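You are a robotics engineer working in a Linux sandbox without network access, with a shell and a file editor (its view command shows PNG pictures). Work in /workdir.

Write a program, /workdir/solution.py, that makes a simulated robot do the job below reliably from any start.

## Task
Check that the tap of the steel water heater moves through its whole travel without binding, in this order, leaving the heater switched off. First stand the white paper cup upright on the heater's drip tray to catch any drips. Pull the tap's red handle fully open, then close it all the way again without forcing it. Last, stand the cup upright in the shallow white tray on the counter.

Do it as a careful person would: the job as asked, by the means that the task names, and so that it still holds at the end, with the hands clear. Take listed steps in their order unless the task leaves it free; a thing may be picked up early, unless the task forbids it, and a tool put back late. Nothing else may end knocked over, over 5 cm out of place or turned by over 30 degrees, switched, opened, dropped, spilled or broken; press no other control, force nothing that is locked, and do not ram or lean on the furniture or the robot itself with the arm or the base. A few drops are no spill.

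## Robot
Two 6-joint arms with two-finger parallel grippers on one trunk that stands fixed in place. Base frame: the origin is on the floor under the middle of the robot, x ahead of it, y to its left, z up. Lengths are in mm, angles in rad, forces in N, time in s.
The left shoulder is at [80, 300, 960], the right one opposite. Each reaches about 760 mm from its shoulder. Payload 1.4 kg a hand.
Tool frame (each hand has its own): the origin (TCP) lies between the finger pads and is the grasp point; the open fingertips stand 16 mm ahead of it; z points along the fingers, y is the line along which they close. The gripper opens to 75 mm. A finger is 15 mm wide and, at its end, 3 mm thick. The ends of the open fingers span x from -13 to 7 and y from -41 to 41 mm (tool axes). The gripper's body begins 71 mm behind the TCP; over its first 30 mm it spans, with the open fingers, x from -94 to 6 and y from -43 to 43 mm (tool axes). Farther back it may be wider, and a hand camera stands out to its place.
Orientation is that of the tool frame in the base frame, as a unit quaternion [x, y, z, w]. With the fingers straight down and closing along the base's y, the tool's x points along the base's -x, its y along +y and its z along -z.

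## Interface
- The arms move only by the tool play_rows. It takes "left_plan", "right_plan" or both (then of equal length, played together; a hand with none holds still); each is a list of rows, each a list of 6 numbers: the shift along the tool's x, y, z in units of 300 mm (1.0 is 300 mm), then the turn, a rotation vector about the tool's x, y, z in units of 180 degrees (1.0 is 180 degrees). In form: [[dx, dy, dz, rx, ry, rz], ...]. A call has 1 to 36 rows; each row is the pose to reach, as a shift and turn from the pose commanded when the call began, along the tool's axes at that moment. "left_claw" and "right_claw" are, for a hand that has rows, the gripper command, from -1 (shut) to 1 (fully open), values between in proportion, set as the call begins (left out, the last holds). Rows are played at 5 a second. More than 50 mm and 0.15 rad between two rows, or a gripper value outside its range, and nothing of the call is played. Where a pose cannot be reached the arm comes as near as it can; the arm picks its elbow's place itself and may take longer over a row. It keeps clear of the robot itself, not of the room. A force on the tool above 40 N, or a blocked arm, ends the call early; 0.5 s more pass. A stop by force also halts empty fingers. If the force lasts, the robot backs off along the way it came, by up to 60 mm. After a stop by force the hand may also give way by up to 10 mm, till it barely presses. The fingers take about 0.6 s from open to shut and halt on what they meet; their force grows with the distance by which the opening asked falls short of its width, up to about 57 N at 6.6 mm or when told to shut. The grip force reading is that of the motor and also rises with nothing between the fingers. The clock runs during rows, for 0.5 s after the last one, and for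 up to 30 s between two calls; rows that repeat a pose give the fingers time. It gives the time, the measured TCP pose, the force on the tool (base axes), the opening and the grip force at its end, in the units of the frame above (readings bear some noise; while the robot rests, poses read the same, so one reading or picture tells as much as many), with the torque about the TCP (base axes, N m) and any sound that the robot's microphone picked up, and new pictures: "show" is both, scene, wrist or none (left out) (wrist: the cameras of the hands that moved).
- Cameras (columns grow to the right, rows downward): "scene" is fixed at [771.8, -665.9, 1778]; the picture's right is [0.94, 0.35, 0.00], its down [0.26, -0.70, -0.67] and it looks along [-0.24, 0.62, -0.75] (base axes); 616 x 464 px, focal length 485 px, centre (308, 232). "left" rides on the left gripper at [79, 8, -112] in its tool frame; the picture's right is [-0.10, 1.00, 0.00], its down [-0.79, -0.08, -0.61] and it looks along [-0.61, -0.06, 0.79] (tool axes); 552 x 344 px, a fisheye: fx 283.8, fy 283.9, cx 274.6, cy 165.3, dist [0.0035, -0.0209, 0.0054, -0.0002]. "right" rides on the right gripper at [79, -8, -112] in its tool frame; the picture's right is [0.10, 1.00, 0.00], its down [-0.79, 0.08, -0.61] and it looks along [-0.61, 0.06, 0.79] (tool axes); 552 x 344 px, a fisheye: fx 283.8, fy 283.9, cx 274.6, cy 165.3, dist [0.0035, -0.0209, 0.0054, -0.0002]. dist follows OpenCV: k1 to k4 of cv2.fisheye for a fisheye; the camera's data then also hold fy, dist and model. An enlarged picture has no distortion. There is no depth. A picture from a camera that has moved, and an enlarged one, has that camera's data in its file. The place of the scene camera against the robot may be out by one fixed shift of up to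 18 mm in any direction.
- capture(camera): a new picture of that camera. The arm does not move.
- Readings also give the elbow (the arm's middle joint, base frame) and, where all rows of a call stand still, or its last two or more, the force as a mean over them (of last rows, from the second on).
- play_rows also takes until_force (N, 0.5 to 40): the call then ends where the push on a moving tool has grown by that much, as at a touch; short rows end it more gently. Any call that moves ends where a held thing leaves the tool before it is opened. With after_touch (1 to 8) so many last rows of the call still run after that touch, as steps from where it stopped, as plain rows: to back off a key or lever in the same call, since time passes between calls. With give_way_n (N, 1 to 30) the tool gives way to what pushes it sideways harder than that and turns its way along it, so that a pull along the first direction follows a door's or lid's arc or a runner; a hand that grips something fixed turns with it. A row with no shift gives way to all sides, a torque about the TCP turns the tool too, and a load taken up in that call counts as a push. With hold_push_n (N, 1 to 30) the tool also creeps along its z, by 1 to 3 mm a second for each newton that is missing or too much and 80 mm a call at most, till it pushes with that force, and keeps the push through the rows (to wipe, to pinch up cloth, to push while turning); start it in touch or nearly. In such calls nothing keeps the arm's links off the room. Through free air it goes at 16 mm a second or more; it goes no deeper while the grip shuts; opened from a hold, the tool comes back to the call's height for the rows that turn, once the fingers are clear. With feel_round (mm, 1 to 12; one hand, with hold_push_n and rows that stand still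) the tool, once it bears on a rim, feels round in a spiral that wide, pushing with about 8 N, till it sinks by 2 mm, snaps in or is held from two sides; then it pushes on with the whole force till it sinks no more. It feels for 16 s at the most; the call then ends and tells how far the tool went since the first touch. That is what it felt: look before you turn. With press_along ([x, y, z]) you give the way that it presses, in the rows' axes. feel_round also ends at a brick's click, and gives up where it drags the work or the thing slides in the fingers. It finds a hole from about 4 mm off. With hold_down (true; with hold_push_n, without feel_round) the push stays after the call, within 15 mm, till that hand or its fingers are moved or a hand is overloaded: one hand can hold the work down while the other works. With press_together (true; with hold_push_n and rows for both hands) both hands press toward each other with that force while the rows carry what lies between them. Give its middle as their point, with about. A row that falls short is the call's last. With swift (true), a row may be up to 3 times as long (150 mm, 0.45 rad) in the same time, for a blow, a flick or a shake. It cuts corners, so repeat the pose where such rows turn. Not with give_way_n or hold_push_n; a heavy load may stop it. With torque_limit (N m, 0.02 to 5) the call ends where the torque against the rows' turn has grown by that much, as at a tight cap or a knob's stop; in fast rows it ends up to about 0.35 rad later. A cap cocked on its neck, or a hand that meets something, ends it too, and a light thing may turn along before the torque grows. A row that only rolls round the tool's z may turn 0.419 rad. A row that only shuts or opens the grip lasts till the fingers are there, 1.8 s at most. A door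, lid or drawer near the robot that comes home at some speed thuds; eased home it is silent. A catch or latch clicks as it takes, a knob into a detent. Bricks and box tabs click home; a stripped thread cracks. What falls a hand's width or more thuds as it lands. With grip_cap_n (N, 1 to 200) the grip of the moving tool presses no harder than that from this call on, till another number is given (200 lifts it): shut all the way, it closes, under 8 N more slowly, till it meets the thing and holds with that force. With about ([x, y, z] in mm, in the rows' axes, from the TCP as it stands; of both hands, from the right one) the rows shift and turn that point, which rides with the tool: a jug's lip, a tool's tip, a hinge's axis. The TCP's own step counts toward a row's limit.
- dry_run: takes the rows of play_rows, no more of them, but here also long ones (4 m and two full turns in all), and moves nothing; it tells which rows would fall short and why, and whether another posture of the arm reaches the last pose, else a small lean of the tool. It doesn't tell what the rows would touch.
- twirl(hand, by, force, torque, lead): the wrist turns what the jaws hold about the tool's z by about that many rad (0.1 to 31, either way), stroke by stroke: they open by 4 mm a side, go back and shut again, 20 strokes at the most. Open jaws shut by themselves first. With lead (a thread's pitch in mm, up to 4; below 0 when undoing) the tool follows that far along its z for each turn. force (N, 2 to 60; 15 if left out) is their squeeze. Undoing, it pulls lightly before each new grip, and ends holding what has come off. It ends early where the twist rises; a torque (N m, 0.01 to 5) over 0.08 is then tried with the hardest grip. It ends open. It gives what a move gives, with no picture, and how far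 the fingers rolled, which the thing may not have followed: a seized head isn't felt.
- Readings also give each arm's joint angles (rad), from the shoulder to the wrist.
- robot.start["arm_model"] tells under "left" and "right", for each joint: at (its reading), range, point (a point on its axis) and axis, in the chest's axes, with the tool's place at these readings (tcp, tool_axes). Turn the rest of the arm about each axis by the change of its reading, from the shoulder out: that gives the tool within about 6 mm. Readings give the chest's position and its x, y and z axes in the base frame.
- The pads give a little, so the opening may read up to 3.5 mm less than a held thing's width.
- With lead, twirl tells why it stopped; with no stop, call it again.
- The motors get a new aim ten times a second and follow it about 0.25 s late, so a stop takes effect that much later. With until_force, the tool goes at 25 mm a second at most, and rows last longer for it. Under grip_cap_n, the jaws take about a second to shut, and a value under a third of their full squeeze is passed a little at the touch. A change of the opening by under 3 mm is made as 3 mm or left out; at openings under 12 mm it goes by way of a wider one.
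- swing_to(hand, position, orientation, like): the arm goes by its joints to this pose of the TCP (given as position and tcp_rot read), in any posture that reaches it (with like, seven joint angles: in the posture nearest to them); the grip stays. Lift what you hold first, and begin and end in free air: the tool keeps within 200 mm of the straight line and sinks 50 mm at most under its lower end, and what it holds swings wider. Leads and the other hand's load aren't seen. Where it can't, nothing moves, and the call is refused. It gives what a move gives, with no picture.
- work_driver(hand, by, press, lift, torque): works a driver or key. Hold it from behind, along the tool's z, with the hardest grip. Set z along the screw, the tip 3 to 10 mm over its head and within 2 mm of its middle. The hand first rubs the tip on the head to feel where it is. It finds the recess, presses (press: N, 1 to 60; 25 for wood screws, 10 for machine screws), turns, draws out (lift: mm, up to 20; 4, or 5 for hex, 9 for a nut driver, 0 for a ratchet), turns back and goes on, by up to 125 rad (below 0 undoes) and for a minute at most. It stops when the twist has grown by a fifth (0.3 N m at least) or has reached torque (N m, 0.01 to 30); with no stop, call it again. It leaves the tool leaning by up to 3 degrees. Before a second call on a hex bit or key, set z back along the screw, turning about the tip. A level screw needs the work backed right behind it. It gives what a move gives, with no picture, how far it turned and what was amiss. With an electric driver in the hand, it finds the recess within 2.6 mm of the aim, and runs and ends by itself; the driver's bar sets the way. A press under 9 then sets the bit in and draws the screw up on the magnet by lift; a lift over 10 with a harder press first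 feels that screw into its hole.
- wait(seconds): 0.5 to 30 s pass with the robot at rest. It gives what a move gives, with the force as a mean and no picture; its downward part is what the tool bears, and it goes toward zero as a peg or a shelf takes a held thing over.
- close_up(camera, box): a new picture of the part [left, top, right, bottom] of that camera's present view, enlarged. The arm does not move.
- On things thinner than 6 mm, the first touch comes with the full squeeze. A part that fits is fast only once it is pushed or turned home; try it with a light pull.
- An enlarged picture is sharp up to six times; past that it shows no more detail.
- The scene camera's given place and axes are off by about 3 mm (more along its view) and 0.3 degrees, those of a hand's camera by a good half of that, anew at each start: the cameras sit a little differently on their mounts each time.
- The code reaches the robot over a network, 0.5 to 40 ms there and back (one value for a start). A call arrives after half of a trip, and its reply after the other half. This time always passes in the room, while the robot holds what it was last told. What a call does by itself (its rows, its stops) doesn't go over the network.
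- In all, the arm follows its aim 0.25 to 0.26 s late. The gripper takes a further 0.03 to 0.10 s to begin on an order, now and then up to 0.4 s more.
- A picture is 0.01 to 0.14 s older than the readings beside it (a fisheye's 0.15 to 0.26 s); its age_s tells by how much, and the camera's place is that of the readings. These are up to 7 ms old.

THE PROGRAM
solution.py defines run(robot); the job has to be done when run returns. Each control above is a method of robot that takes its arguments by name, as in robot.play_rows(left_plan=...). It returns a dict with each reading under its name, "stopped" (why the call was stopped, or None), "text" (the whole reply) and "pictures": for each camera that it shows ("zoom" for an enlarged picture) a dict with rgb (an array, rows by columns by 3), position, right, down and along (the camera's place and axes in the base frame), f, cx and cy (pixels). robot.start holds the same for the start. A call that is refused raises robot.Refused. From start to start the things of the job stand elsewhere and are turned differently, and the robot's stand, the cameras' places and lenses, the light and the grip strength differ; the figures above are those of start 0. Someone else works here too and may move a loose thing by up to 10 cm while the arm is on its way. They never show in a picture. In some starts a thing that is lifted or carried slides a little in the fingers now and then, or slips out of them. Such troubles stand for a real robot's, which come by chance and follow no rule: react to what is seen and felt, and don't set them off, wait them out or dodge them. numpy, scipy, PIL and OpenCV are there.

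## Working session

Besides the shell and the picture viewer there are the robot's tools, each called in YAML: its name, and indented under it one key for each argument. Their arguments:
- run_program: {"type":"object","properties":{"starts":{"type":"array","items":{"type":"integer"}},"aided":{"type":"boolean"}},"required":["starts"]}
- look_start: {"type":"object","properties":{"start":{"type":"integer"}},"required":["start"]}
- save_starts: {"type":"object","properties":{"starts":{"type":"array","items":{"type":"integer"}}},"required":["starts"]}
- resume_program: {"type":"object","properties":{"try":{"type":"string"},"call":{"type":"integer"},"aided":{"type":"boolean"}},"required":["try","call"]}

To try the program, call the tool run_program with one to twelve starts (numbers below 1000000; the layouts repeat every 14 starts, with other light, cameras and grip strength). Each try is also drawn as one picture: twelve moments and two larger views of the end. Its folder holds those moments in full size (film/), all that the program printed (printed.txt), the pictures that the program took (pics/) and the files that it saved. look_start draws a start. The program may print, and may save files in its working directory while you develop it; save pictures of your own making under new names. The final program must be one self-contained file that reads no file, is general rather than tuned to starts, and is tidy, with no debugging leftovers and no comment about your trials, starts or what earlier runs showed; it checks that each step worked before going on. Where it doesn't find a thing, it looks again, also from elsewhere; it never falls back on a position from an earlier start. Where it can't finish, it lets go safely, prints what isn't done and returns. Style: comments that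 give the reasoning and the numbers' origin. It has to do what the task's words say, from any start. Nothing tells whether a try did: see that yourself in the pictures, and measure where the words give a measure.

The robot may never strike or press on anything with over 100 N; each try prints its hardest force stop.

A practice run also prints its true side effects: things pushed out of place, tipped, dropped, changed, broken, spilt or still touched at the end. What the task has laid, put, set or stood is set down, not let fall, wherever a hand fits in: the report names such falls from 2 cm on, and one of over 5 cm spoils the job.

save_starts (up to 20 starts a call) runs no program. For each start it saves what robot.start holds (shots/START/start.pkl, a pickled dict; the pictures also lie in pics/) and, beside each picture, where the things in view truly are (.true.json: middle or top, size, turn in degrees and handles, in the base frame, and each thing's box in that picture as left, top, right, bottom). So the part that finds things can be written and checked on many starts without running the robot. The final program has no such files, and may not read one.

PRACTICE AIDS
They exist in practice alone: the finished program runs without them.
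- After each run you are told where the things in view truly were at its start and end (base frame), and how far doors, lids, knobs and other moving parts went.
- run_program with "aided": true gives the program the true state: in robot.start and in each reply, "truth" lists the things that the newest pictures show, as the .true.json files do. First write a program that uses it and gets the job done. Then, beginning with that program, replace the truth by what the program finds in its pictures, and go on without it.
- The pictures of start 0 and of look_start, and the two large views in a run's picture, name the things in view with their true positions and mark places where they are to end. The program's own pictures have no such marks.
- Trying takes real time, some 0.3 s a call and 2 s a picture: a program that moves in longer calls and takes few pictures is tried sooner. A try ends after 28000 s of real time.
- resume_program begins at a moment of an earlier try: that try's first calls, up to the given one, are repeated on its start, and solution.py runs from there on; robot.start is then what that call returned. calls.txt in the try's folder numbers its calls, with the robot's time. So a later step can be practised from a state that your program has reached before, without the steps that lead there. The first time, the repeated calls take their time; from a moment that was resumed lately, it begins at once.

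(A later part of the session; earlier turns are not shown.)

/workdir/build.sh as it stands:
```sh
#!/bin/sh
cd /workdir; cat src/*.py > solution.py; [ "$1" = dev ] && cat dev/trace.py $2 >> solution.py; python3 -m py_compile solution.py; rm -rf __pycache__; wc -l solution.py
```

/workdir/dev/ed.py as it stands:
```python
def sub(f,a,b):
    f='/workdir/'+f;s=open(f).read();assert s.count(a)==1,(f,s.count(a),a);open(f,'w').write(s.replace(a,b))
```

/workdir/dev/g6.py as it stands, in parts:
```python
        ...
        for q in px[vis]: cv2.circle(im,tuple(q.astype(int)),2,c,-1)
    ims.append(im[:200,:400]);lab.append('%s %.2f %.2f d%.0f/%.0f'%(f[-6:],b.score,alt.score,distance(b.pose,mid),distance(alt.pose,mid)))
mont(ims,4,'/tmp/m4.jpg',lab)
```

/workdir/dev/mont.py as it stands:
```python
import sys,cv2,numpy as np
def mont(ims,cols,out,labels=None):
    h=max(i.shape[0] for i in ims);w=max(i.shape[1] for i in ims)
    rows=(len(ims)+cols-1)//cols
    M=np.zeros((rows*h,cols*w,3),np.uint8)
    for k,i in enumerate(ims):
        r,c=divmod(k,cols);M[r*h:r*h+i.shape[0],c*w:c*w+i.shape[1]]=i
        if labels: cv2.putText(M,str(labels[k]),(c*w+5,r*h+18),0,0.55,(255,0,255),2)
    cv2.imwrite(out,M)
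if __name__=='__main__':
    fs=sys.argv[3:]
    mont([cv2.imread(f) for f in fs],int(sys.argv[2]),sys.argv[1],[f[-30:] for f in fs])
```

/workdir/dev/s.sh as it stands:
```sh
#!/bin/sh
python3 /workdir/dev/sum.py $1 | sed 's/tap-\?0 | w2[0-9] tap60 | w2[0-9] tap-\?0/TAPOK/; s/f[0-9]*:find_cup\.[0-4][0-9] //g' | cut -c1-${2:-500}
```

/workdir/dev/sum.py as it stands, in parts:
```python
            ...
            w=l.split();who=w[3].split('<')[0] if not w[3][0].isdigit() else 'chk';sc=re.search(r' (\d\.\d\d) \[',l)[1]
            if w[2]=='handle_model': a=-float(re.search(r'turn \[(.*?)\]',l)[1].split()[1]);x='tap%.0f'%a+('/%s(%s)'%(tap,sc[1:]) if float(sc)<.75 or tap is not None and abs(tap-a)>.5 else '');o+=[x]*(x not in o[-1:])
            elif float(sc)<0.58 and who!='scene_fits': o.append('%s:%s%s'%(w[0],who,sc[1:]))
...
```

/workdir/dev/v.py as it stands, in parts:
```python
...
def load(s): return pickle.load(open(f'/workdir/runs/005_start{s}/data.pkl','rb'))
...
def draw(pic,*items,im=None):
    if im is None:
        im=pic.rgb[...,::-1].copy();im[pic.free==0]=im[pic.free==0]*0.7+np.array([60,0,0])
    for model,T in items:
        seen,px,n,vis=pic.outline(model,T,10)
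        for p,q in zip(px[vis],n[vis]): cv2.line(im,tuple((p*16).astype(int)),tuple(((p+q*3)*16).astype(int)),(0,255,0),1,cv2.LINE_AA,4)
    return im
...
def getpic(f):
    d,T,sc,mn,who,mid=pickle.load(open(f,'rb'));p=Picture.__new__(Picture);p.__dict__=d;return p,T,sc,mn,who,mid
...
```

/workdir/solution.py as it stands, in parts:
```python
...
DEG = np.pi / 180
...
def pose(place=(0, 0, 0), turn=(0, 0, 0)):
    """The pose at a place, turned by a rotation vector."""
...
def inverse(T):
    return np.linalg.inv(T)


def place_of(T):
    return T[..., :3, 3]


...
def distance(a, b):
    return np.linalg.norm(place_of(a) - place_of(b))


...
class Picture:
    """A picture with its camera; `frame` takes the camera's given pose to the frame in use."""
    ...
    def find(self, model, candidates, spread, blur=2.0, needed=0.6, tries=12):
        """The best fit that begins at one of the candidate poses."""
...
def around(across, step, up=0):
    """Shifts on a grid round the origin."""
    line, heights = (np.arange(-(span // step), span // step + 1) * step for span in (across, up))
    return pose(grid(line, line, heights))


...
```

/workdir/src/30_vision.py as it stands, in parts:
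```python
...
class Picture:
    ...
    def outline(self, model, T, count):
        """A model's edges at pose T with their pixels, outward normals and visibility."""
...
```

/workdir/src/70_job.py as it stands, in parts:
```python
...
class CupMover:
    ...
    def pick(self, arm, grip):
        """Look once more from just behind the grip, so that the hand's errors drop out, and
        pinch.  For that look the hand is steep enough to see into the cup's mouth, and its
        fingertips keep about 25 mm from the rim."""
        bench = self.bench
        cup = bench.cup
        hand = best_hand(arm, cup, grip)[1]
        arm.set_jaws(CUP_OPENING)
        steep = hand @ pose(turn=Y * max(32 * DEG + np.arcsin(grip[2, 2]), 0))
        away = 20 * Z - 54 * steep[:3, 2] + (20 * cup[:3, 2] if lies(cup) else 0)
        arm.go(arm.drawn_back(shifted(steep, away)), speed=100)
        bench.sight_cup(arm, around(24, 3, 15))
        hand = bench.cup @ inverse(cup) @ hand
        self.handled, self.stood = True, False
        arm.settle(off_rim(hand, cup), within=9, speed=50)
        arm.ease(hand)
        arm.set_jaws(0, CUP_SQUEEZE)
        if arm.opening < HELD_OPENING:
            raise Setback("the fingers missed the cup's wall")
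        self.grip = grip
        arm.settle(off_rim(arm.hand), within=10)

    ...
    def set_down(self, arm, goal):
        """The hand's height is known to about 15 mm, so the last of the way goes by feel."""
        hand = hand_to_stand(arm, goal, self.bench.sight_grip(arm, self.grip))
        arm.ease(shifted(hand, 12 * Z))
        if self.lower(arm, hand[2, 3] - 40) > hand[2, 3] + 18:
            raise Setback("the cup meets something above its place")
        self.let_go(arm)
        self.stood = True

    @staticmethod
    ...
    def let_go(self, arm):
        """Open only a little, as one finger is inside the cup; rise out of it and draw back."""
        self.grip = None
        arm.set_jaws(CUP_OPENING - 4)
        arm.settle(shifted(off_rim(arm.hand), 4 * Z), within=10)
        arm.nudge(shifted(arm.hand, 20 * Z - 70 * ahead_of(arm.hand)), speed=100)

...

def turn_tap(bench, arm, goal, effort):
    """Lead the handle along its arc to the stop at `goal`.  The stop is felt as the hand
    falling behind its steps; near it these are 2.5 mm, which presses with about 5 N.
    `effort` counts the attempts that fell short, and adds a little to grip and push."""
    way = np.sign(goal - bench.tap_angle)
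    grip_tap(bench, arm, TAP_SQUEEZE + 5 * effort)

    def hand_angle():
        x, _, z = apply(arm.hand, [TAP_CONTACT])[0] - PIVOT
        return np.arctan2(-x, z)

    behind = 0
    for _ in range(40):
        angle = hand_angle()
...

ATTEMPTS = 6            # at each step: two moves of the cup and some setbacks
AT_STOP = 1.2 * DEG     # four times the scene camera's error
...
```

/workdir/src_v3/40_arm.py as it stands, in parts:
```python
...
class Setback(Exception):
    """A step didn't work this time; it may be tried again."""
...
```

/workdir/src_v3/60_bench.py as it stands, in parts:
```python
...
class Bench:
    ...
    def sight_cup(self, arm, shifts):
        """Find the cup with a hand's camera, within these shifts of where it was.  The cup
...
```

resume_program:
  try: "018_start69"
  call: 131
  aided: true

```text
start 69: the program ran to its end; ended at 205 s after 5 calls; force stops 0; side effects: none; picture: runs/020_start69/film.png
truly, at the start (base frame, mm): paper cup middle [676.0, 505.0, 913.0], turned -41.0 degrees; hot water drip tray top [660.0, 120.0, 884.0], turned -90.0 degrees; hot water tap middle [700.0, 120.0, 1182.0], turned to 0.0 degrees (shut 0.0, open 60.0); tasting tray top [701.0, -302.0, 864.0], turned -161.0 degrees; tasting tray middle [701.0, -302.0, 875.0], turned -161.0 degrees; sauce dish middle [590.0, 800.0, 874.0], turned 180.0 degrees; soy sauce pump plunger middle [696.0, 640.0, 1064.0], slid to -0.0 (shut 0.0, open 13.0); sauce cupboard door middle [479.0, -151.0, 471.0], turned to 0.0 degrees (shut 0.0, open 105.0)
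truly, at the end (base frame, mm): paper cup middle [701.0, 166.0, 937.0], turned -112.0 degrees; hot water drip tray top [660.0, 120.0, 884.0], turned -90.0 degrees; hot water tap middle [700.0, 120.0, 1182.0], turned to -0.0 degrees (shut 0.0, open 60.0); tasting tray top [701.0, -302.0, 864.0], turned -161.0 degrees; instant water heater power switch middle [747.0, 35.0, 1210.0], turned to 0.0 degrees (shut 0.0, open 90.0); sauce dish middle [590.0, 800.0, 874.0], turned 180.0 degrees; tasting tray middle [701.0, -302.0, 875.0], turned -161.0 degrees; dial middle [1030.0, 336.0, 908.0], turned to 0.0 degrees (shut 0.0, open 355.0); kitchen timer middle [1030.0, 336.0, 877.0], turned -90.0 degrees; soy sauce pump plunger middle [696.0, 640.0, 1064.0], slid to -0.0 (shut 0.0, open 13.0)
truly, parts that move: hot water tap turns from 0 (shut) to 60 (open) degrees: 0 at the start, 0 to 60 on the way, -0 at the end; soy sauce pump plunger slides from 0 (shut) to 13 (open) mm: -0 at the start, -0 to -0 on the way, -0 at the end; sauce cupboard door turns from 0 (shut) to 105 (open) degrees: 0 at the start, 0 to 0 on the way, 0 at the end; instant water heater power switch turns from 0 (shut) to 90 (open) degrees: 0 at the start, 0 to 0 on the way, 0 at the end; dial turns from 0 (shut) to 355 (open) degrees: 0 at the start, 0 to 0 on the way, 0 at the end
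[([701.0, 166.0, 937.0], 0)]
{'right_position': [667.6, 96.2, 992.7], 'right_tcp_rot': [-0.052, 0.798, 0.164, 0.577], 'right_joint angles': [0.623, 1.131, 0.0, 0.562, 0.173, 1.841, 0.291], 'right_ft_force': [2.0, 2.2, -1.3], 'right_grip_width': 30.2}
0.0 [([701.0, 166.0, 937.0], 0)]
```

```bash
cd /workdir && ls runs/020_start69/pics | grep png | tail -4 | tr '\n' ' '; P=runs/018_start69/pics; python3 dev/mont.py /tmp/m.jpg 3 $P/147_zoom.png $P/150_zoom.png $(ls runs/020_start69/pics/*zoom.png | tail -1)
```

```text
161_scene.png 162_zoom.png 163_right.png 165_right.png 
```

View /tmp/m.jpg

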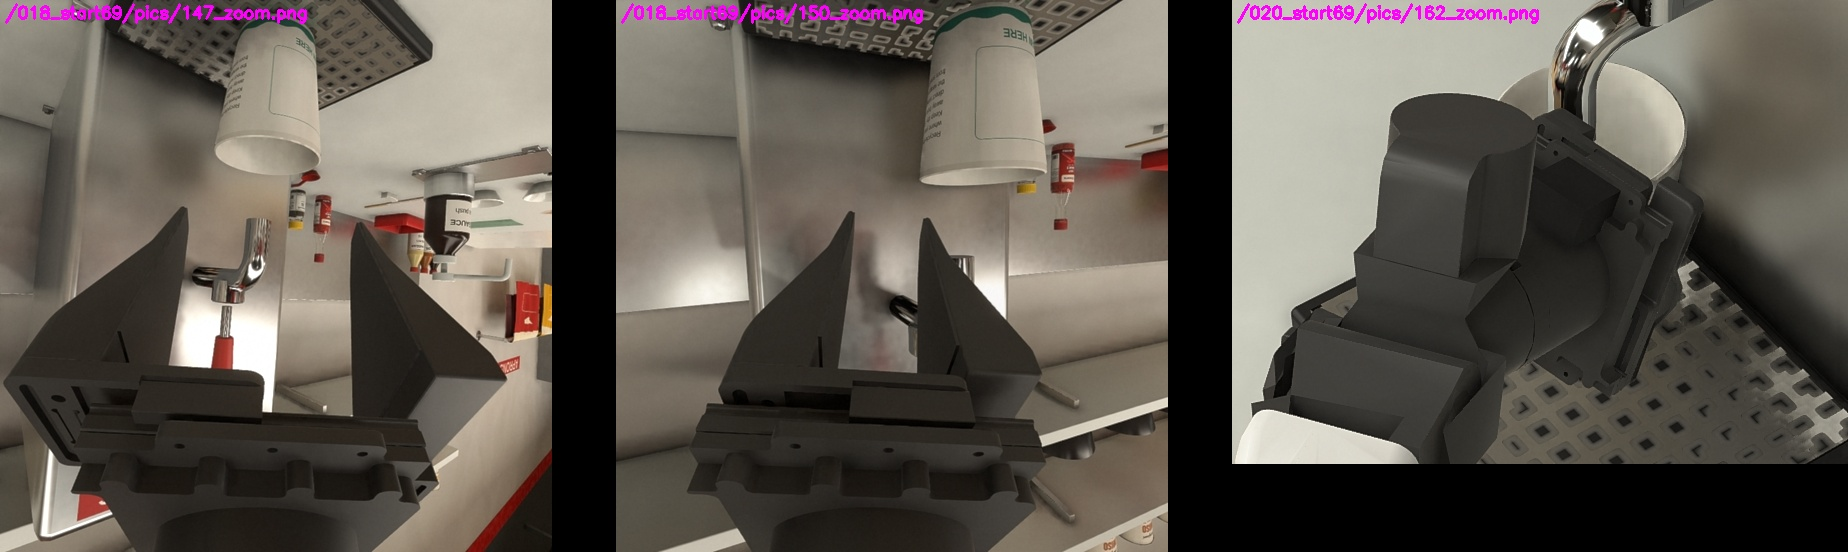

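```bash
cd /workdir && ./build.sh >/dev/null; cat > /tmp/t.py <<'EOF'
import sys,json,time; sys.path.insert(0,'/workdir')
sys.dont_write_bytecode=True
from solution import *
from PIL import Image
np.set_printoptions(precision=1,suppress=True)
def P(n):
    d=json.load(open(f'/workdir/runs/018_start69/pics/{n}_zoom.json'));d['rgb']=np.array(Image.open(f'/workdir/runs/018_start69/pics/{n}_zoom.png').convert('RGB'));return d
F=pose([-700,-120,-860])
p=Picture(P(147),F);c=pose([-43,3,129])
f=p.find(cup_model,around(120,6,24)@c,(15,15,15,.05,.05,.1),blur=3.0,needed=.35,tries=20);print('first',place_of(f.pose),f.score,f.pose[:2,2]/DEG)
F2=c@inverse(f.pose)@F
p=Picture(P(150),F2)
for sh in (around(24,3,15),around(120,6,24),around(120,4,16)):
    t=time.time();f=p.find(cup_model,sh@c,(15,15,15,.05,.05,.1),blur=3.0,needed=.35,tries=20);print(len(sh),place_of(f.pose),'%.2f'%f.score,f.pose[:2,2]/DEG,'%.1fs'%(time.time()-t))
EOF
python3 /tmp/t.py; grep -h "FIT cup_model sight_cup" runs/01[23469]_*/log.txt | awk '{print $4, $5}' | sort | awk '{a[$1]=a[$1]" "substr($2,3)} END{for(k in a) print k, a[k]}'
```

```text
first [-40.3  11.1 152.3] 0.6587983619455574 [-1.1 -4.9]
3179 [-12.4  36.2 135.8] 0.53 [-0.5 -0.3] 0.2s
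15129 [ -2.9  44.3 134.4] 0.66 [-0.6 -1.2] 0.4s
33489 [ -3.3  44.1 134.5] 0.65 [-0.6 -1.2] 0.7s
sight_cup<pick<move  24 24 24 26 38 61 62 62 63 63 63 63 64 65 66 66 67 67 68 68 69 69 69 69 70 70 70 70 71 71 71 71 71 71 72 72 72 72 72 72 72 72 72 72 72 72 73 73 73 73 73 73 74 74 74 74 74 74 74 74 75 75 75 75 76 76 76 77 77 77 78 78 78 78 78 78 79 79 79 79 79 79 79 80 80 80
sight_cup<move  65 65 66 67 67 67 67 68 68 68 68 68 68 69 69 69 69 70 70 70 70 70 71 71 71 71 71 71 72 72 72 73 73 73 73 74 74 74 74 74 75 75 75 75 75 75 75 75 75 75 76 76 76 76 76 77 77 77 77 77 78 78 78 79 79 79 80 80 80 80 81 81 82 82 83 83 83 83 84 84 84 84 84 85 86 86
```

```bash
cd /workdir && cat dev/v.py | head -30; cat > /tmp/t.py <<'EOF'
import sys,glob,pickle,re; sys.path.insert(0,'/workdir')
sys.dont_write_bytecode=True
from solution import *
from multiprocessing import Pool
np.set_printoptions(precision=1,suppress=True)
def job(f):
    d,ps,sc,m,who,mid=pickle.load(open(f,'rb'));p=Picture.__new__(Picture);p.__dict__=d
    w=p.find(cup_model,around(120,6,24)@mid,(15,15,15,.05,.05,.1),blur=3.0,needed=.35,tries=20)
    return f,sc,w.score,place_of(w.pose-ps),distance(w.pose,mid),np.linalg.norm(place_of(w.pose-mid)[:2])
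fs=[];taps=[]
for l in sorted(glob.glob('/workdir/runs/01[23469]_*/log.txt')):
    for x in open(l):
        if 'FIT cup_model sight_cup<pick' in x: fs.append(l[:-7]+x.split()[0]+'.pkl')
        if 'FIT handle_model' in x: taps.append((-float(re.findall(r'\[(.*?)\]',x)[2].split()[1]),float(x.split()[4])))
with Pool(4) as P: R=P.map(job,fs)
for f,a,b,e,dd,dxy in R:
    if np.linalg.norm(e)>2.5 or dxy>14: print(f[14:],'%.2f %.2f'%(a,b),e,'%.0f %.0f'%(dd,dxy))
print(len(R))
t=np.array(taps);print('shut',t[t[:,0]<30,0].min(),t[t[:,0]<30,0].max(),'open',t[t[:,0]>30,0].min(),t[t[:,0]>30,0].max(),'score',np.sort(t[:,1])[:6],len(t))
EOF
OMP_NUM_THREADS=1 python3 /tmp/t.py
```

```text
import pickle,sys,glob,time,json
for f in sorted(glob.glob('/workdir/src/*.py')): exec(compile(open(f).read(),f,'exec'))
from mont import mont
np.set_printoptions(precision=1,suppress=True,linewidth=200)
def load(s): return pickle.load(open(f'/workdir/runs/005_start{s}/data.pkl','rb'))
def tr(T,n): return [t for t in T if t['name']==n][0]
def shot(s): return pickle.load(open(f'/workdir/shots/{s}/start.pkl','rb')),json.load(open(f'/workdir/shots/{s}/pics/000_scene.true.json'))['things']
def draw(pic,*items,im=None):
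    if im is None:
        im=pic.rgb[...,::-1].copy();im[pic.free==0]=im[pic.free==0]*0.7+np.array([60,0,0])
    for model,T in items:
        seen,px,n,vis=pic.outline(model,T,10)
        for p,q in zip(px[vis],n[vis]): cv2.line(im,tuple((p*16).astype(int)),tuple(((p+q*3)*16).astype(int)),(0,255,0),1,cv2.LINE_AA,4)
    return im
import re
from multiprocessing import Pool
def getpic(f):
    d,T,sc,mn,who,mid=pickle.load(open(f,'rb'));p=Picture.__new__(Picture);p.__dict__=d;return p,T,sc,mn,who,mid
def layout(s):
    """true cup (rim centre) and tray pose in the bench frame"""
    out={}
    for k in (s%14,s%14+14):
        for f in glob.glob(f'/workdir/shots/{k}/pics/*.true.json'):
            for t in json.load(open(f))['things']: out.setdefault(t['name'],t)
    P=np.array([*out['hot water tap']['pivot'][:2],860])
    t=out['tasting tray'];tray=pose([*(np.array(t['top'])-P)[:2],0],Z*t['yaw']*DEG)
    return tray,(np.array(out['paper cup']['centre'])-P+Z*52.5 if 'paper cup' in out else None)
def allfits(p,model,cands,spread,blur=2.0,needed=.6,tries=12):
    rough=np.concatenate([p.score(model,cands[i:i+2000],4,blur,needed) for i in range(0,len(cands),2000)]);fits=[]
    while len(fits)<tries and rough.max()>=0:
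012_start22/f26.pkl 0.63 0.78 [-25.2  22.3  -1. ] 2 1
012_start22/f33.pkl 0.74 0.75 [32.3 -4.  -0.9] 32 32
012_start22/f46.pkl 0.77 0.76 [ 3.5  1.8 -0.2] 5 5
012_start29/f32.pkl 0.71 0.72 [ 1.7  2.2 -0.2] 8 5
012_start30/f32.pkl 0.71 0.59 [-24.4 -35.    0.4] 46 46
013_start34/f07.pkl 0.26 0.73 [ 16.3 -78.5 -12.8] 79 79
013_start37/f07.pkl 0.38 0.62 [ 80.  -11.9 -12.2] 98 98
014_start33/f07.pkl 0.24 0.89 [ 24.2 -31.4  -6.9] 60 60
016_start51/f27.pkl 0.72 0.71 [1.2 0.7 2.3] 3 3
016_start52/f07.pkl 0.24 0.67 [ 1.2 79.5 15.8] 73 73
019_start71/f07.pkl 0.24 0.80 [ 27.  -80.5  17.6] 58 58
86
shut -2.9 5.3 open 51.2 60.2 score [0.1 0.1 0.1 0.1 0.1 0.1] 162
```

```bash
cd /workdir/dev && cat > /tmp/t.py <<'EOF'
import sys; sys.path.insert(0,'/workdir/dev')
from v import *
ims=[]
for f in ('012_start22/f26','012_start22/f33','012_start30/f32'):
    p,T,sc,mn,who,mid=getpic('/workdir/runs/'+f+'.pkl')
    w=p.find(cup_model,around(120,6,24)@mid,(15,15,15,.05,.05,.1),blur=3.0,needed=.35,tries=20)
    print(f,place_of(mid),place_of(T),place_of(w.pose))
    im=draw(p,(cup_model,T));seen,px,n,vis=p.outline(cup_model,w.pose,10)
    for q in px[vis]: cv2.circle(im,tuple(q.astype(int)),2,(0,0,255),-1)
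    ims.append(im[:400])
cv2.imwrite('/tmp/m.jpg',np.hstack(ims))
t=[]
for l in sorted(glob.glob('/workdir/runs/01[234569]_*/log.txt')):
    for x in open(l):
        if 'FIT handle_model' in x: t.append((-float(re.findall(r'\[(.*?)\]',x)[2].split()[1]),float(x.split()[4])))
t=np.array(t);t=t[t[:,1]>.5];print('shut',t[t[:,0]<30,0].min(),t[t[:,0]<30,0].max(),'open',t[t[:,0]>30,0].min(),t[t[:,0]>30,0].max(),np.sort(t[:,1])[:6]*100,len(t))
EOF
python3 /tmp/t.py; /workdir/dev/s.sh 012 500 | grep ^22
```

```text
012_start22/f26 [-48.   13.5 129. ] [-23.4  -9.4 128.7] [-48.6  12.8 127.6]
012_start22/f33 [-50.1  11.4 129. ] [-50.2  13.  128. ] [-18.    9.  127.1]
012_start30/f32 [-47.1   3.  129. ] [-41.6  -3.6 136.9] [-66.  -38.6 137.3]
shut -0.3 0.1 open 59.5 60.2 [74. 74. 77. 77. 78. 78.] 173
22: 359s | L p17 w11.7 mv4 z20..43 t8 w10.8 put(-45,11) d0 t0 TAPOK JUMP33@f26 **settle<ease<pick something holds up the left hand** | L p18 w7.5 mv3 **set_down<move the cup meets something above its place** TRAY[642 -256 864] 167.0@settle<carry<p z1..50 t5 w7.5 put(-181,-118) d0 t0 f44:sight_heater.55 | R p32 w7.3 mv6 z21..59 t4 w7.2 put(-94,-381) d0 t0
```

View /tmp/m.jpg

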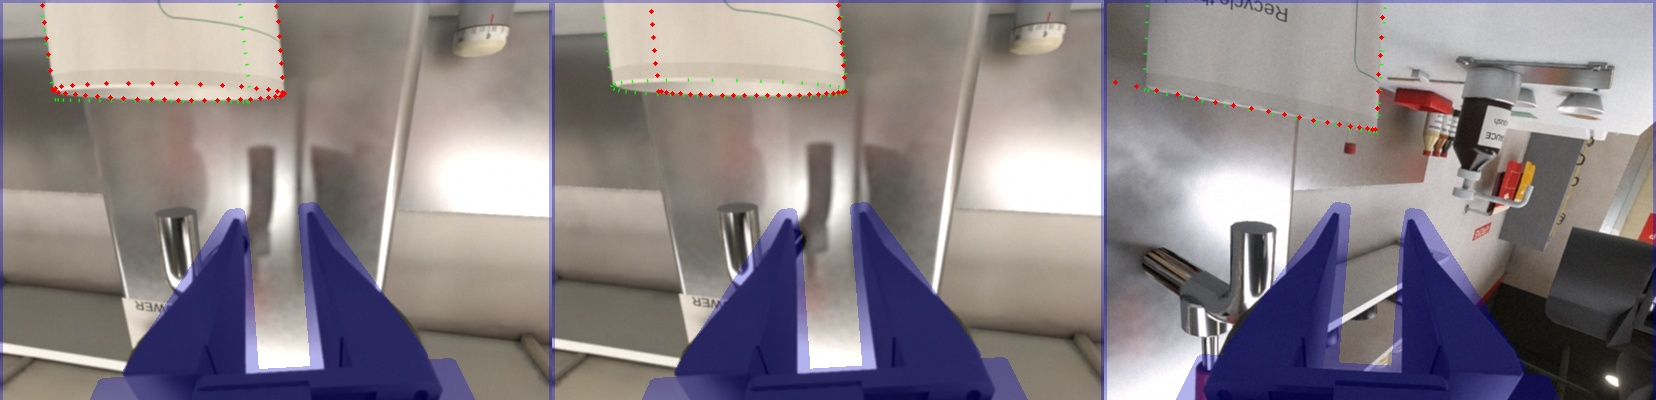

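```bash
cd /workdir && grep -h "set_jaws<let_go" runs/01[234569]_*/log.txt | sed 's/.*lag\[[^]]*\]\[\([^]]*\)\].*/\1/' | awk '{print $2}' | sort | uniq -c | tr '\n' ';'; python3 - <<'EOF'
import sys; sys.path.insert(0,'/workdir/dev')
from ed import sub
J='src/70_job.py'
sub(J,'''        bench.sight_cup(arm, around(24, 3, 15))
''','''        bench.sight_cup(arm, around(24, 3, 15))
        if distance(bench.cup, cup) > 20:  # two looks at one place agree to about 10 mm
            raise Setback("the cup is no longer where it was seen")
''')
sub(J,'''        self.let_go(arm)
        self.stood = True
''','''        self.stood = True
        self.let_go(arm)
''')
sub(J,'''ATTEMPTS = 6            # at each step: two moves of the cup and some setbacks''','''ATTEMPTS = 8            # at each step: two moves of the cup and several setbacks''')
sub(J,'''    `effort` counts the attempts that fell short, and adds a little to grip and push."""
    way = np.sign(goal - bench.tap_angle)
''','''    Each of the first four attempts that fall short adds a little to grip and push."""
    way, effort = np.sign(goal - bench.tap_angle), min(attempt, 4)
''')
sub(J,'def turn_tap(bench, arm, goal, effort):','def turn_tap(bench, arm, goal, attempt):')
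EOF
./build.sh dev
```

```text
      5 -0;     47 -1;     25 -2;      3 -3;      5 0;      1 _p<set_jaws<let_go;1402 solution.py
```

run_program:
  starts: [74,88,102,78,92,106,83,97,85,80,72,73]
  aided: true

```text
start 74: the program ran to its end; ended at 254 s after 169 calls; force stops 0; side effects: none; picture: runs/021_start74/film.png
truly, at the start (base frame, mm): paper cup middle [794.0, 363.0, 913.0], turned -97.0 degrees; hot water drip tray top [660.0, 20.0, 884.0], turned -90.0 degrees; hot water tap middle [700.0, 20.0, 1182.0], turned to 0.0 degrees (shut 0.0, open 60.0); tasting tray top [768.0, -323.0, 864.0], turned -16.0 degrees; tasting tray middle [768.0, -323.0, 875.0], turned -16.0 degrees; soy sauce pump plunger middle [696.0, 540.0, 1064.0], slid to -0.0 (shut 0.0, open 13.0); sauce cupboard door middle [479.0, -251.0, 471.0], turned to 0.0 degrees (shut 0.0, open 105.0); sauce dish middle [590.0, 700.0, 874.0], turned 180.0 degrees; tasting bowl middle [628.0, 397.0, 515.0], turned -87.0 degrees
truly, at the end (base frame, mm): paper cup middle [719.0, -318.0, 917.0], turned -159.0 degrees; hot water drip tray top [660.0, 20.0, 884.0], turned -90.0 degrees; hot water tap middle [700.0, 20.0, 1182.0], turned to 0.0 degrees (shut 0.0, open 60.0); tasting tray top [768.0, -323.0, 864.0], turned -16.0 degrees; tasting tray middle [768.0, -323.0, 875.0], turned -16.0 degrees; soy sauce pump plunger middle [696.0, 540.0, 1064.0], slid to -0.0 (shut 0.0, open 13.0); sauce cupboard door middle [479.0, -251.0, 471.0], turned to 0.0 degrees (shut 0.0, open 105.0); sauce dish middle [590.0, 700.0, 874.0], turned 180.0 degrees
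truly, parts that move: hot water tap turns from 0 (shut) to 60 (open) degrees: 0 at the start, 0 to 60 on the way, 0 at the end; soy sauce pump plunger slides from 0 (shut) to 13 (open) mm: -0 at the start, -0 to -0 on the way, -0 at the end; sauce cupboard door turns from 0 (shut) to 105 (open) degrees: 0 at the start, 0 to 0 on the way, 0 at the end; instant water heater power switch turns from 0 (shut) to 90 (open) degrees: 0 at the start, 0 to 0 on the way, 0 at the end; dial turns from 0 (shut) to 355 (open) degrees: 0 at the start, 0 to 0 on the way, 0 at the end
Done: the tap moved through its whole travel and is shut again.

start 88: the program ran to its end; ended at 294 s after 185 calls; force stops 0; side effects: none; picture: runs/021_start88/film.png
truly, at the start (base frame, mm): paper cup middle [794.0, 363.0, 913.0], turned -97.0 degrees; hot water drip tray top [660.0, 20.0, 884.0], turned -90.0 degrees; hot water tap middle [700.0, 20.0, 1182.0], turned to 0.0 degrees (shut 0.0, open 60.0); tasting tray top [768.0, -323.0, 864.0], turned -16.0 degrees; tasting tray middle [768.0, -323.0, 875.0], turned -16.0 degrees; soy sauce pump plunger middle [696.0, 540.0, 1064.0], slid to -0.0 (shut 0.0, open 13.0); sauce cupboard door middle [479.0, -251.0, 471.0], turned to 0.0 degrees (shut 0.0, open 105.0); sauce dish middle [590.0, 700.0, 874.0], turned 180.0 degrees; tasting bowl middle [628.0, 397.0, 515.0], turned -87.0 degrees
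truly, at the end (base frame, mm): paper cup middle [723.0, -321.0, 917.0], turned -157.0 degrees; hot water drip tray top [660.0, 20.0, 884.0], turned -90.0 degrees; hot water tap middle [700.0, 20.0, 1182.0], turned to -0.0 degrees (shut 0.0, open 60.0); tasting tray top [768.0, -323.0, 864.0], turned -16.0 degrees; tasting tray middle [768.0, -323.0, 875.0], turned -16.0 degrees; soy sauce pump plunger middle [696.0, 540.0, 1064.0], slid to -0.0 (shut 0.0, open 13.0); sauce cupboard door middle [479.0, -251.0, 471.0], turned to 0.0 degrees (shut 0.0, open 105.0); sauce dish middle [590.0, 700.0, 874.0], turned 180.0 degrees; tasting bowl middle [628.0, 397.0, 515.0], turned -87.0 degrees
truly, parts that move: hot water tap turns from 0 (shut) to 60 (open) degrees: 0 at the start, 0 to 60 on the way, -0 at the end; soy sauce pump plunger slides from 0 (shut) to 13 (open) mm: -0 at the start, -0 to -0 on the way, -0 at the end; sauce cupboard door turns from 0 (shut) to 105 (open) degrees: 0 at the start, 0 to 0 on the way, 0 at the end; instant water heater power switch turns from 0 (shut) to 90 (open) degrees: 0 at the start, 0 to 0 on the way, 0 at the end; noodle boiler power switch turns from 0 (shut) to 90 (open) degrees: 0 at the start, 0 to 0 on the way, 0 at the end; dial turns from 0 (shut) to 355 (open) degrees: 0 at the start, 0 to 0 on the way, 0 at the end
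Done: the tap moved through its whole travel and is shut again.

start 102: the program ran to its end; ended at 254 s after 167 calls; force stops 0; side effects: none; picture: runs/021_start102/film.png
truly, at the start (base frame, mm): paper cup middle [794.0, 363.0, 913.0], turned -97.0 degrees; hot water drip tray top [660.0, 20.0, 884.0], turned -90.0 degrees; hot water tap middle [700.0, 20.0, 1182.0], turned to 0.0 degrees (shut 0.0, open 60.0); tasting tray top [768.0, -323.0, 864.0], turned -16.0 degrees; tasting tray middle [768.0, -323.0, 875.0], turned -16.0 degrees; soy sauce pump plunger middle [696.0, 540.0, 1064.0], slid to -0.0 (shut 0.0, open 13.0); sauce cupboard door middle [479.0, -251.0, 471.0], turned to 0.0 degrees (shut 0.0, open 105.0); sauce dish middle [590.0, 700.0, 874.0], turned 180.0 degrees; tasting bowl middle [628.0, 397.0, 515.0], turned -87.0 degrees
truly, at the end (base frame, mm): paper cup middle [731.0, -312.0, 917.0], turned -154.0 degrees; hot water drip tray top [660.0, 20.0, 884.0], turned -90.0 degrees; hot water tap middle [700.0, 20.0, 1182.0], turned to -0.0 degrees (shut 0.0, open 60.0); tasting tray top [768.0, -323.0, 864.0], turned -16.0 degrees; tasting tray middle [768.0, -323.0, 875.0], turned -16.0 degrees; soy sauce pump plunger middle [696.0, 540.0, 1064.0], slid to -0.0 (shut 0.0, open 13.0); sauce cupboard door middle [479.0, -251.0, 471.0], turned to 0.0 degrees (shut 0.0, open 105.0); sauce dish middle [590.0, 700.0, 874.0], turned 180.0 degrees
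truly, parts that move: hot water tap turns from 0 (shut) to 60 (open) degrees: 0 at the start, 0 to 60 on the way, -0 at the end; soy sauce pump plunger slides from 0 (shut) to 13 (open) mm: -0 at the start, -0 to -0 on the way, -0 at the end; sauce cupboard door turns from 0 (shut) to 105 (open) degrees: 0 at the start, 0 to 0 on the way, 0 at the end; instant water heater power switch turns from 0 (shut) to 90 (open) degrees: 0 at the start, 0 to 0 on the way, 0 at the end; dial turns from 0 (shut) to 355 (open) degrees: 0 at the start, 0 to 0 on the way, 0 at the end
Done: the tap moved through its whole travel and is shut again.

start 78: the program ran to its end; ended at 294 s after 188 calls; force stops 0; side effects: none; picture: runs/021_start78/film.png
truly, at the start (base frame, mm): paper cup middle [778.0, 360.0, 913.0], turned -147.0 degrees; hot water drip tray top [710.0, 120.0, 884.0], turned -90.0 degrees; hot water tap middle [750.0, 120.0, 1182.0], turned to 0.0 degrees (shut 0.0, open 60.0); tasting tray top [642.0, -258.0, 864.0], turned 167.0 degrees; tasting tray middle [642.0, -258.0, 875.0], turned 167.0 degrees; noodle boiler power switch middle [537.0, -635.0, 920.0], turned to 0.0 degrees (shut 0.0, open 90.0)
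truly, at the end (base frame, mm): paper cup middle [583.0, -200.0, 917.0], turned -175.0 degrees; hot water drip tray top [710.0, 120.0, 884.0], turned -90.0 degrees; hot water tap middle [750.0, 120.0, 1182.0], turned to 0.3 degrees (shut 0.0, open 60.0); tasting tray top [642.0, -258.0, 864.0], turned 167.0 degrees; tasting tray middle [642.0, -258.0, 875.0], turned 167.0 degrees; noodle boiler power switch middle [537.0, -635.0, 920.0], turned to 0.0 degrees (shut 0.0, open 90.0)
truly, parts that move: hot water tap turns from 0 (shut) to 60 (open) degrees: 0 at the start, 0 to 60 on the way, 0.3 at the end; noodle boiler power switch turns from 0 (shut) to 90 (open) degrees: 0 at the start, 0 to 0 on the way, 0 at the end; instant water heater power switch turns from 0 (shut) to 90 (open) degrees: 0 at the start, 0 to 0 on the way, 0 at the end; soy sauce pump plunger slides from 0 (shut) to 13 (open) mm: -0 at the start, -0 to -0 on the way, -0 at the end; dial turns from 0 (shut) to 355 (open) degrees: 0 at the start, 0 to 0 on the way, 0 at the end
Setback: the left arm stopped: stopped in row 3 (left hand): the held thing left the tool; the commanded pose is now the measured one
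Done: the tap moved through its whole travel and is shut again.

start 92: the program ran to its end; ended at 266 s after 173 calls; force stops 0; side effects: none; picture: runs/021_start92/film.png
truly, at the start (base frame, mm): paper cup middle [778.0, 360.0, 913.0], turned -147.0 degrees; hot water drip tray top [710.0, 120.0, 884.0], turned -90.0 degrees; hot water tap middle [750.0, 120.0, 1182.0], turned to 0.0 degrees (shut 0.0, open 60.0); tasting tray top [642.0, -258.0, 864.0], turned 167.0 degrees; tasting tray middle [642.0, -258.0, 875.0], turned 167.0 degrees; noodle boiler power switch middle [537.0, -635.0, 920.0], turned to 0.0 degrees (shut 0.0, open 90.0)
truly, at the end (base frame, mm): paper cup middle [576.0, -203.0, 917.0], turned 170.0 degrees; hot water drip tray top [710.0, 120.0, 884.0], turned -90.0 degrees; hot water tap middle [750.0, 120.0, 1182.0], turned to 0.1 degrees (shut 0.0, open 60.0); tasting tray top [642.0, -258.0, 864.0], turned 167.0 degrees; tasting tray middle [642.0, -258.0, 875.0], turned 167.0 degrees; noodle boiler power switch middle [537.0, -635.0, 920.0], turned to 0.0 degrees (shut 0.0, open 90.0)
truly, parts that move: hot water tap turns from 0 (shut) to 60 (open) degrees: 0 at the start, 0 to 60 on the way, 0.1 at the end; noodle boiler power switch turns from 0 (shut) to 90 (open) degrees: 0 at the start, 0 to 0 on the way, 0 at the end; instant water heater power switch turns from 0 (shut) to 90 (open) degrees: 0 at the start, 0 to 0 on the way, 0 at the end; soy sauce pump plunger slides from 0 (shut) to 13 (open) mm: -0 at the start, -0 to -0 on the way, -0 at the end; dial turns from 0 (shut) to 355 (open) degrees: 0 at the start, 0 to 0 on the way, 0 at the end
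Done: the tap moved through its whole travel and is shut again.

start 106: the program ran to its end; ended at 245 s after 158 calls; force stops 0; side effects: none; picture: runs/021_start106/film.png
truly, at the start (base frame, mm): paper cup middle [778.0, 360.0, 913.0], turned -147.0 degrees; hot water drip tray top [710.0, 120.0, 884.0], turned -90.0 degrees; hot water tap middle [750.0, 120.0, 1182.0], turned to 0.0 degrees (shut 0.0, open 60.0); tasting tray top [642.0, -258.0, 864.0], turned 167.0 degrees; tasting tray middle [642.0, -258.0, 875.0], turned 167.0 degrees; noodle boiler power switch middle [537.0, -635.0, 920.0], turned to 0.0 degrees (shut 0.0, open 90.0)
truly, at the end (base frame, mm): paper cup middle [575.0, -203.0, 917.0], turned 172.0 degrees; hot water drip tray top [710.0, 120.0, 884.0], turned -90.0 degrees; hot water tap middle [750.0, 120.0, 1182.0], turned to -0.0 degrees (shut 0.0, open 60.0); tasting tray top [642.0, -258.0, 864.0], turned 167.0 degrees; tasting tray middle [642.0, -258.0, 875.0], turned 167.0 degrees; noodle boiler power switch middle [537.0, -635.0, 920.0], turned to 0.0 degrees (shut 0.0, open 90.0)
truly, parts that move: hot water tap turns from 0 (shut) to 60 (open) degrees: 0 at the start, 0 to 60 on the way, -0 at the end; noodle boiler power switch turns from 0 (shut) to 90 (open) degrees: 0 at the start, 0 to 0 on the way, 0 at the end; instant water heater power switch turns from 0 (shut) to 90 (open) degrees: 0 at the start, 0 to 0 on the way, 0 at the end; soy sauce pump plunger slides from 0 (shut) to 13 (open) mm: -0 at the start, -0 to -0 on the way, -0 at the end; dial turns from 0 (shut) to 355 (open) degrees: 0 at the start, 0 to 0 on the way, 0 at the end
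Done: the tap moved through its whole travel and is shut again.

start 83: the program ran to its end; ended at 246 s after 164 calls; force stops 0; side effects: none; picture: runs/021_start83/film.png
truly, at the start (base frame, mm): paper cup middle [676.0, 505.0, 913.0], turned -41.0 degrees; hot water drip tray top [660.0, 120.0, 884.0], turned -90.0 degrees; hot water tap middle [700.0, 120.0, 1182.0], turned to 0.0 degrees (shut 0.0, open 60.0); tasting tray top [701.0, -302.0, 864.0], turned -161.0 degrees; tasting tray middle [701.0, -302.0, 875.0], turned -161.0 degrees; sauce dish middle [590.0, 800.0, 874.0], turned 180.0 degrees; soy sauce pump plunger middle [696.0, 640.0, 1064.0], slid to -0.0 (shut 0.0, open 13.0); sauce cupboard door middle [479.0, -151.0, 471.0], turned to 0.0 degrees (shut 0.0, open 105.0)
truly, at the end (base frame, mm): paper cup middle [710.0, -305.0, 917.0], turned -160.0 degrees; hot water drip tray top [660.0, 120.0, 884.0], turned -90.0 degrees; hot water tap middle [700.0, 120.0, 1182.0], turned to -0.0 degrees (shut 0.0, open 60.0); tasting tray top [701.0, -302.0, 864.0], turned -161.0 degrees; tasting tray middle [701.0, -302.0, 875.0], turned -161.0 degrees; sauce dish middle [590.0, 800.0, 874.0], turned 180.0 degrees; soy sauce pump plunger middle [696.0, 640.0, 1064.0], slid to -0.0 (shut 0.0, open 13.0)
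truly, parts that move: hot water tap turns from 0 (shut) to 60 (open) degrees: 0 at the start, 0 to 60 on the way, -0 at the end; soy sauce pump plunger slides from 0 (shut) to 13 (open) mm: -0 at the start, -0 to -0 on the way, -0 at the end; sauce cupboard door turns from 0 (shut) to 105 (open) degrees: 0 at the start, 0 to 0 on the way, 0 at the end; instant water heater power switch turns from 0 (shut) to 90 (open) degrees: 0 at the start, 0 to 0 on the way, 0 at the end; dial turns from 0 (shut) to 355 (open) degrees: 0 at the start, 0 to 0 on the way, 0 at the end; noodle boiler power switch turns from 0 (shut) to 90 (open) degrees: 0 at the start, 0 to 0 on the way, 0 at the end; noodle boiler left basket lift slides from 0 (shut) to 165 (open) mm: 0 at the start, 0 to 0 on the way, 0 at the end
Done: the tap moved through its whole travel and is shut again.

start 97: the program ran to its end; ended at 315 s after 205 calls; force stops 0; side effects: none; picture: runs/021_start97/film.png
truly, at the start (base frame, mm): paper cup middle [676.0, 505.0, 913.0], turned -41.0 degrees; hot water drip tray top [660.0, 120.0, 884.0], turned -90.0 degrees; hot water tap middle [700.0, 120.0, 1182.0], turned to 0.0 degrees (shut 0.0, open 60.0); tasting tray top [701.0, -302.0, 864.0], turned -161.0 degrees; tasting tray middle [701.0, -302.0, 875.0], turned -161.0 degrees; sauce dish middle [590.0, 800.0, 874.0], turned 180.0 degrees; soy sauce pump plunger middle [696.0, 640.0, 1064.0], slid to -0.0 (shut 0.0, open 13.0); sauce cupboard door middle [479.0, -151.0, 471.0], turned to 0.0 degrees (shut 0.0, open 105.0)
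truly, at the end (base frame, mm): paper cup middle [711.0, -298.0, 917.0], turned -120.0 degrees; hot water drip tray top [660.0, 120.0, 884.0], turned -90.0 degrees; hot water tap middle [700.0, 120.0, 1182.0], turned to -0.0 degrees (shut 0.0, open 60.0); tasting tray top [701.0, -302.0, 864.0], turned -161.0 degrees; tasting tray middle [701.0, -302.0, 875.0], turned -161.0 degrees; sauce dish middle [590.0, 800.0, 874.0], turned 180.0 degrees; sauce cupboard door middle [479.0, -151.0, 471.0], turned to 0.0 degrees (shut 0.0, open 105.0); soy sauce pump plunger middle [696.0, 640.0, 1064.0], slid to -0.0 (shut 0.0, open 13.0)
truly, parts that move: hot water tap turns from 0 (shut) to 60 (open) degrees: 0 at the start, 0 to 60 on the way, -0 at the end; soy sauce pump plunger slides from 0 (shut) to 13 (open) mm: -0 at the start, -0 to -0 on the way, -0 at the end; sauce cupboard door turns from 0 (shut) to 105 (open) degrees: 0 at the start, 0 to 0 on the way, 0 at the end; instant water heater power switch turns from 0 (shut) to 90 (open) degrees: 0 at the start, 0 to 0 on the way, 0 at the end; dial turns from 0 (shut) to 355 (open) degrees: 0 at the start, 0 to 0 on the way, 0 at the end; noodle boiler left basket lift slides from 0 (shut) to 165 (open) mm: 0 at the start, 0 to 0 on the way, 0 at the end
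Setback: the left arm stopped: out of reach
Setback: the right arm stopped: stopped in row 5 (right hand): the held thing left the tool; the commanded pose is now the measured one
Done: the tap moved through its whole travel and is shut again.

start 85: the program ran to its end; ended at 279 s after 180 calls; force stops 0; side effects: none; picture: runs/021_start85/film.png
truly, at the start (base frame, mm): paper cup middle [550.0, 425.0, 913.0], turned -106.0 degrees; hot water drip tray top [660.0, 70.0, 884.0], turned -90.0 degrees; hot water tap middle [700.0, 70.0, 1182.0], turned to 0.0 degrees (shut 0.0, open 60.0); tasting tray top [688.0, -267.0, 864.0], turned 145.0 degrees; tasting tray middle [688.0, -267.0, 875.0], turned 145.0 degrees; sauce dish middle [590.0, 750.0, 874.0], turned 180.0 degrees; soy sauce pump plunger middle [696.0, 590.0, 1064.0], slid to -0.0 (shut 0.0, open 13.0); sauce cupboard door middle [479.0, -201.0, 471.0], turned to 0.0 degrees (shut 0.0, open 105.0); sauce dish middle [710.0, 750.0, 874.0], turned 180.0 degrees
truly, at the end (base frame, mm): paper cup middle [695.0, -258.0, 917.0], turned -167.0 degrees; hot water drip tray top [660.0, 70.0, 884.0], turned -90.0 degrees; hot water tap middle [700.0, 70.0, 1182.0], turned to -0.0 degrees (shut 0.0, open 60.0); tasting tray top [688.0, -267.0, 864.0], turned 145.0 degrees; tasting tray middle [688.0, -267.0, 875.0], turned 145.0 degrees; sauce dish middle [590.0, 750.0, 874.0], turned 180.0 degrees; soy sauce pump plunger middle [696.0, 590.0, 1064.0], slid to -0.0 (shut 0.0, open 13.0); sauce cupboard door middle [479.0, -201.0, 471.0], turned to 0.0 degrees (shut 0.0, open 105.0); sauce dish middle [710.0, 750.0, 874.0], turned 180.0 degrees
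truly, parts that move: hot water tap turns from 0 (shut) to 60 (open) degrees: 0 at the start, 0 to 60 on the way, -0 at the end; soy sauce pump plunger slides from 0 (shut) to 13 (open) mm: -0 at the start, -0 to -0 on the way, -0 at the end; sauce cupboard door turns from 0 (shut) to 105 (open) degrees: 0 at the start, 0 to 0 on the way, 0 at the end; instant water heater power switch turns from 0 (shut) to 90 (open) degrees: 0 at the start, 0 to 0 on the way, 0 at the end; dial turns from 0 (shut) to 355 (open) degrees: 0 at the start, 0 to 0 on the way, 0 at the end
Setback: the cup is not to be seen
Done: the tap moved through its whole travel and is shut again.

start 80: the program ran to its end; ended at 250 s after 165 calls; force stops 0; side effects: none; picture: runs/021_start80/film.png
truly, at the start (base frame, mm): paper cup middle [710.0, 297.0, 913.0], turned 42.0 degrees; hot water drip tray top [660.0, 70.0, 884.0], turned -90.0 degrees; hot water tap middle [700.0, 70.0, 1182.0], turned to 0.0 degrees (shut 0.0, open 60.0); tasting tray top [696.0, -280.0, 864.0], turned 100.0 degrees; tasting tray middle [696.0, -280.0, 875.0], turned 100.0 degrees; sauce cupboard door middle [479.0, -201.0, 471.0], turned to 0.0 degrees (shut 0.0, open 105.0); tasting bowl middle [629.0, 244.0, 515.0], turned -88.0 degrees
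truly, at the end (base frame, mm): paper cup middle [697.0, -263.0, 917.0], turned -6.0 degrees; hot water drip tray top [660.0, 70.0, 884.0], turned -90.0 degrees; hot water tap middle [700.0, 70.0, 1182.0], turned to -0.0 degrees (shut 0.0, open 60.0); tasting tray top [696.0, -280.0, 864.0], turned 100.0 degrees; tasting tray middle [696.0, -280.0, 875.0], turned 100.0 degrees; sauce cupboard door middle [479.0, -201.0, 471.0], turned to 0.0 degrees (shut 0.0, open 105.0); tasting bowl middle [629.0, 244.0, 515.0], turned -88.0 degrees
truly, parts that move: hot water tap turns from 0 (shut) to 60 (open) degrees: 0 at the start, 0 to 60 on the way, -0 at the end; sauce cupboard door turns from 0 (shut) to 105 (open) degrees: 0 at the start, 0 to 0 on the way, 0 at the end; instant water heater power switch turns from 0 (shut) to 90 (open) degrees: 0 at the start, 0 to 0 on the way, 0 at the end; soy sauce pump plunger slides from 0 (shut) to 13 (open) mm: -0 at the start, -0 to -0 on the way, -0 at the end; dial turns from 0 (shut) to 355 (open) degrees: 0 at the start, 0 to 0 on the way, 0 at the end
Done: the tap moved through its whole travel and is shut again.

start 72: the program ran to its end; ended at 340 s after 208 calls; force stops 0; side effects: none; picture: runs/021_start72/film.png
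truly, at the start (base frame, mm): paper cup middle [591.0, 303.0, 913.0], turned -141.0 degrees; hot water drip tray top [660.0, 120.0, 884.0], turned -90.0 degrees; hot water tap middle [700.0, 120.0, 1182.0], turned to 0.0 degrees (shut 0.0, open 60.0); tasting tray top [618.0, -290.0, 864.0], turned 171.0 degrees; tasting tray middle [618.0, -290.0, 875.0], turned 171.0 degrees; noodle boiler power switch middle [487.0, -635.0, 920.0], turned to 0.0 degrees (shut 0.0, open 90.0); tasting bowl middle [629.0, 294.0, 515.0], turned -88.0 degrees; sauce cupboard door middle [479.0, -151.0, 471.0], turned to 0.0 degrees (shut 0.0, open 105.0)
truly, at the end (base frame, mm): paper cup middle [628.0, -296.0, 917.0], turned -178.0 degrees; hot water drip tray top [660.0, 120.0, 884.0], turned -90.0 degrees; hot water tap middle [700.0, 120.0, 1182.0], turned to -0.0 degrees (shut 0.0, open 60.0); tasting tray top [618.0, -290.0, 864.0], turned 171.0 degrees; tasting tray middle [618.0, -290.0, 875.0], turned 171.0 degrees; noodle boiler power switch middle [487.0, -635.0, 920.0], turned to 0.0 degrees (shut 0.0, open 90.0); tasting bowl middle [629.0, 294.0, 515.0], turned -88.0 degrees; sauce cupboard door middle [479.0, -151.0, 471.0], turned to 0.0 degrees (shut 0.0, open 105.0)
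truly, parts that move: hot water tap turns from 0 (shut) to 60 (open) degrees: 0 at the start, 0 to 60 on the way, -0 at the end; noodle boiler power switch turns from 0 (shut) to 90 (open) degrees: 0 at the start, 0 to 0 on the way, 0 at the end; sauce cupboard door turns from 0 (shut) to 105 (open) degrees: 0 at the start, 0 to 0 on the way, 0 at the end; instant water heater power switch turns from 0 (shut) to 90 (open) degrees: 0 at the start, 0 to 0 on the way, 0 at the end; soy sauce pump plunger slides from 0 (shut) to 13 (open) mm: -0 at the start, -0 to -0 on the way, -0 at the end; dial turns from 0 (shut) to 355 (open) degrees: 0 at the start, 0 to 0 on the way, 0 at the end; noodle boiler left basket lift slides from 0 (shut) to 165 (open) mm: 0 at the start, 0 to 0 on the way, 0 at the end
Setback: the cup is not to be seen
Done: the tap moved through its whole travel and is shut again.

start 73: the program ran to its end; ended at 246 s after 161 calls; force stops 0; side effects: none; picture: runs/021_start73/film.png
truly, at the start (base frame, mm): paper cup middle [694.0, 245.0, 913.0], turned -99.0 degrees; hot water drip tray top [660.0, 70.0, 884.0], turned -90.0 degrees; hot water tap middle [700.0, 70.0, 1182.0], turned to 0.0 degrees (shut 0.0, open 60.0); tasting tray top [615.0, -333.0, 864.0], turned 20.0 degrees; tasting tray middle [615.0, -333.0, 875.0], turned 20.0 degrees; sauce cupboard door middle [479.0, -201.0, 471.0], turned to 0.0 degrees (shut 0.0, open 105.0); tasting bowl middle [629.0, 244.0, 515.0], turned -88.0 degrees
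truly, at the end (base frame, mm): paper cup middle [630.0, -335.0, 917.0], turned -156.0 degrees; hot water drip tray top [660.0, 70.0, 884.0], turned -90.0 degrees; hot water tap middle [700.0, 70.0, 1182.0], turned to -0.0 degrees (shut 0.0, open 60.0); tasting tray top [615.0, -333.0, 864.0], turned 20.0 degrees; tasting tray middle [615.0, -333.0, 875.0], turned 20.0 degrees; sauce cupboard door middle [479.0, -201.0, 471.0], turned to 0.0 degrees (shut 0.0, open 105.0); tasting bowl middle [629.0, 244.0, 515.0], turned -88.0 degrees
truly, parts that move: hot water tap turns from 0 (shut) to 60 (open) degrees: 0 at the start, 0 to 60 on the way, -0 at the end; sauce cupboard door turns from 0 (shut) to 105 (open) degrees: 0 at the start, 0 to 0 on the way, 0 at the end; instant water heater power switch turns from 0 (shut) to 90 (open) degrees: 0 at the start, 0 to 0 on the way, 0 at the end; soy sauce pump plunger slides from 0 (shut) to 13 (open) mm: -0 at the start, -0 to -0 on the way, -0 at the end; dial turns from 0 (shut) to 355 (open) degrees: 0 at the start, 0 to 0 on the way, 0 at the end; noodle boiler left basket lift slides from 0 (shut) to 165 (open) mm: 0 at the start, 0 to 0 on the way, 0 at the end
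Done: the tap moved through its whole travel and is shut again.
```

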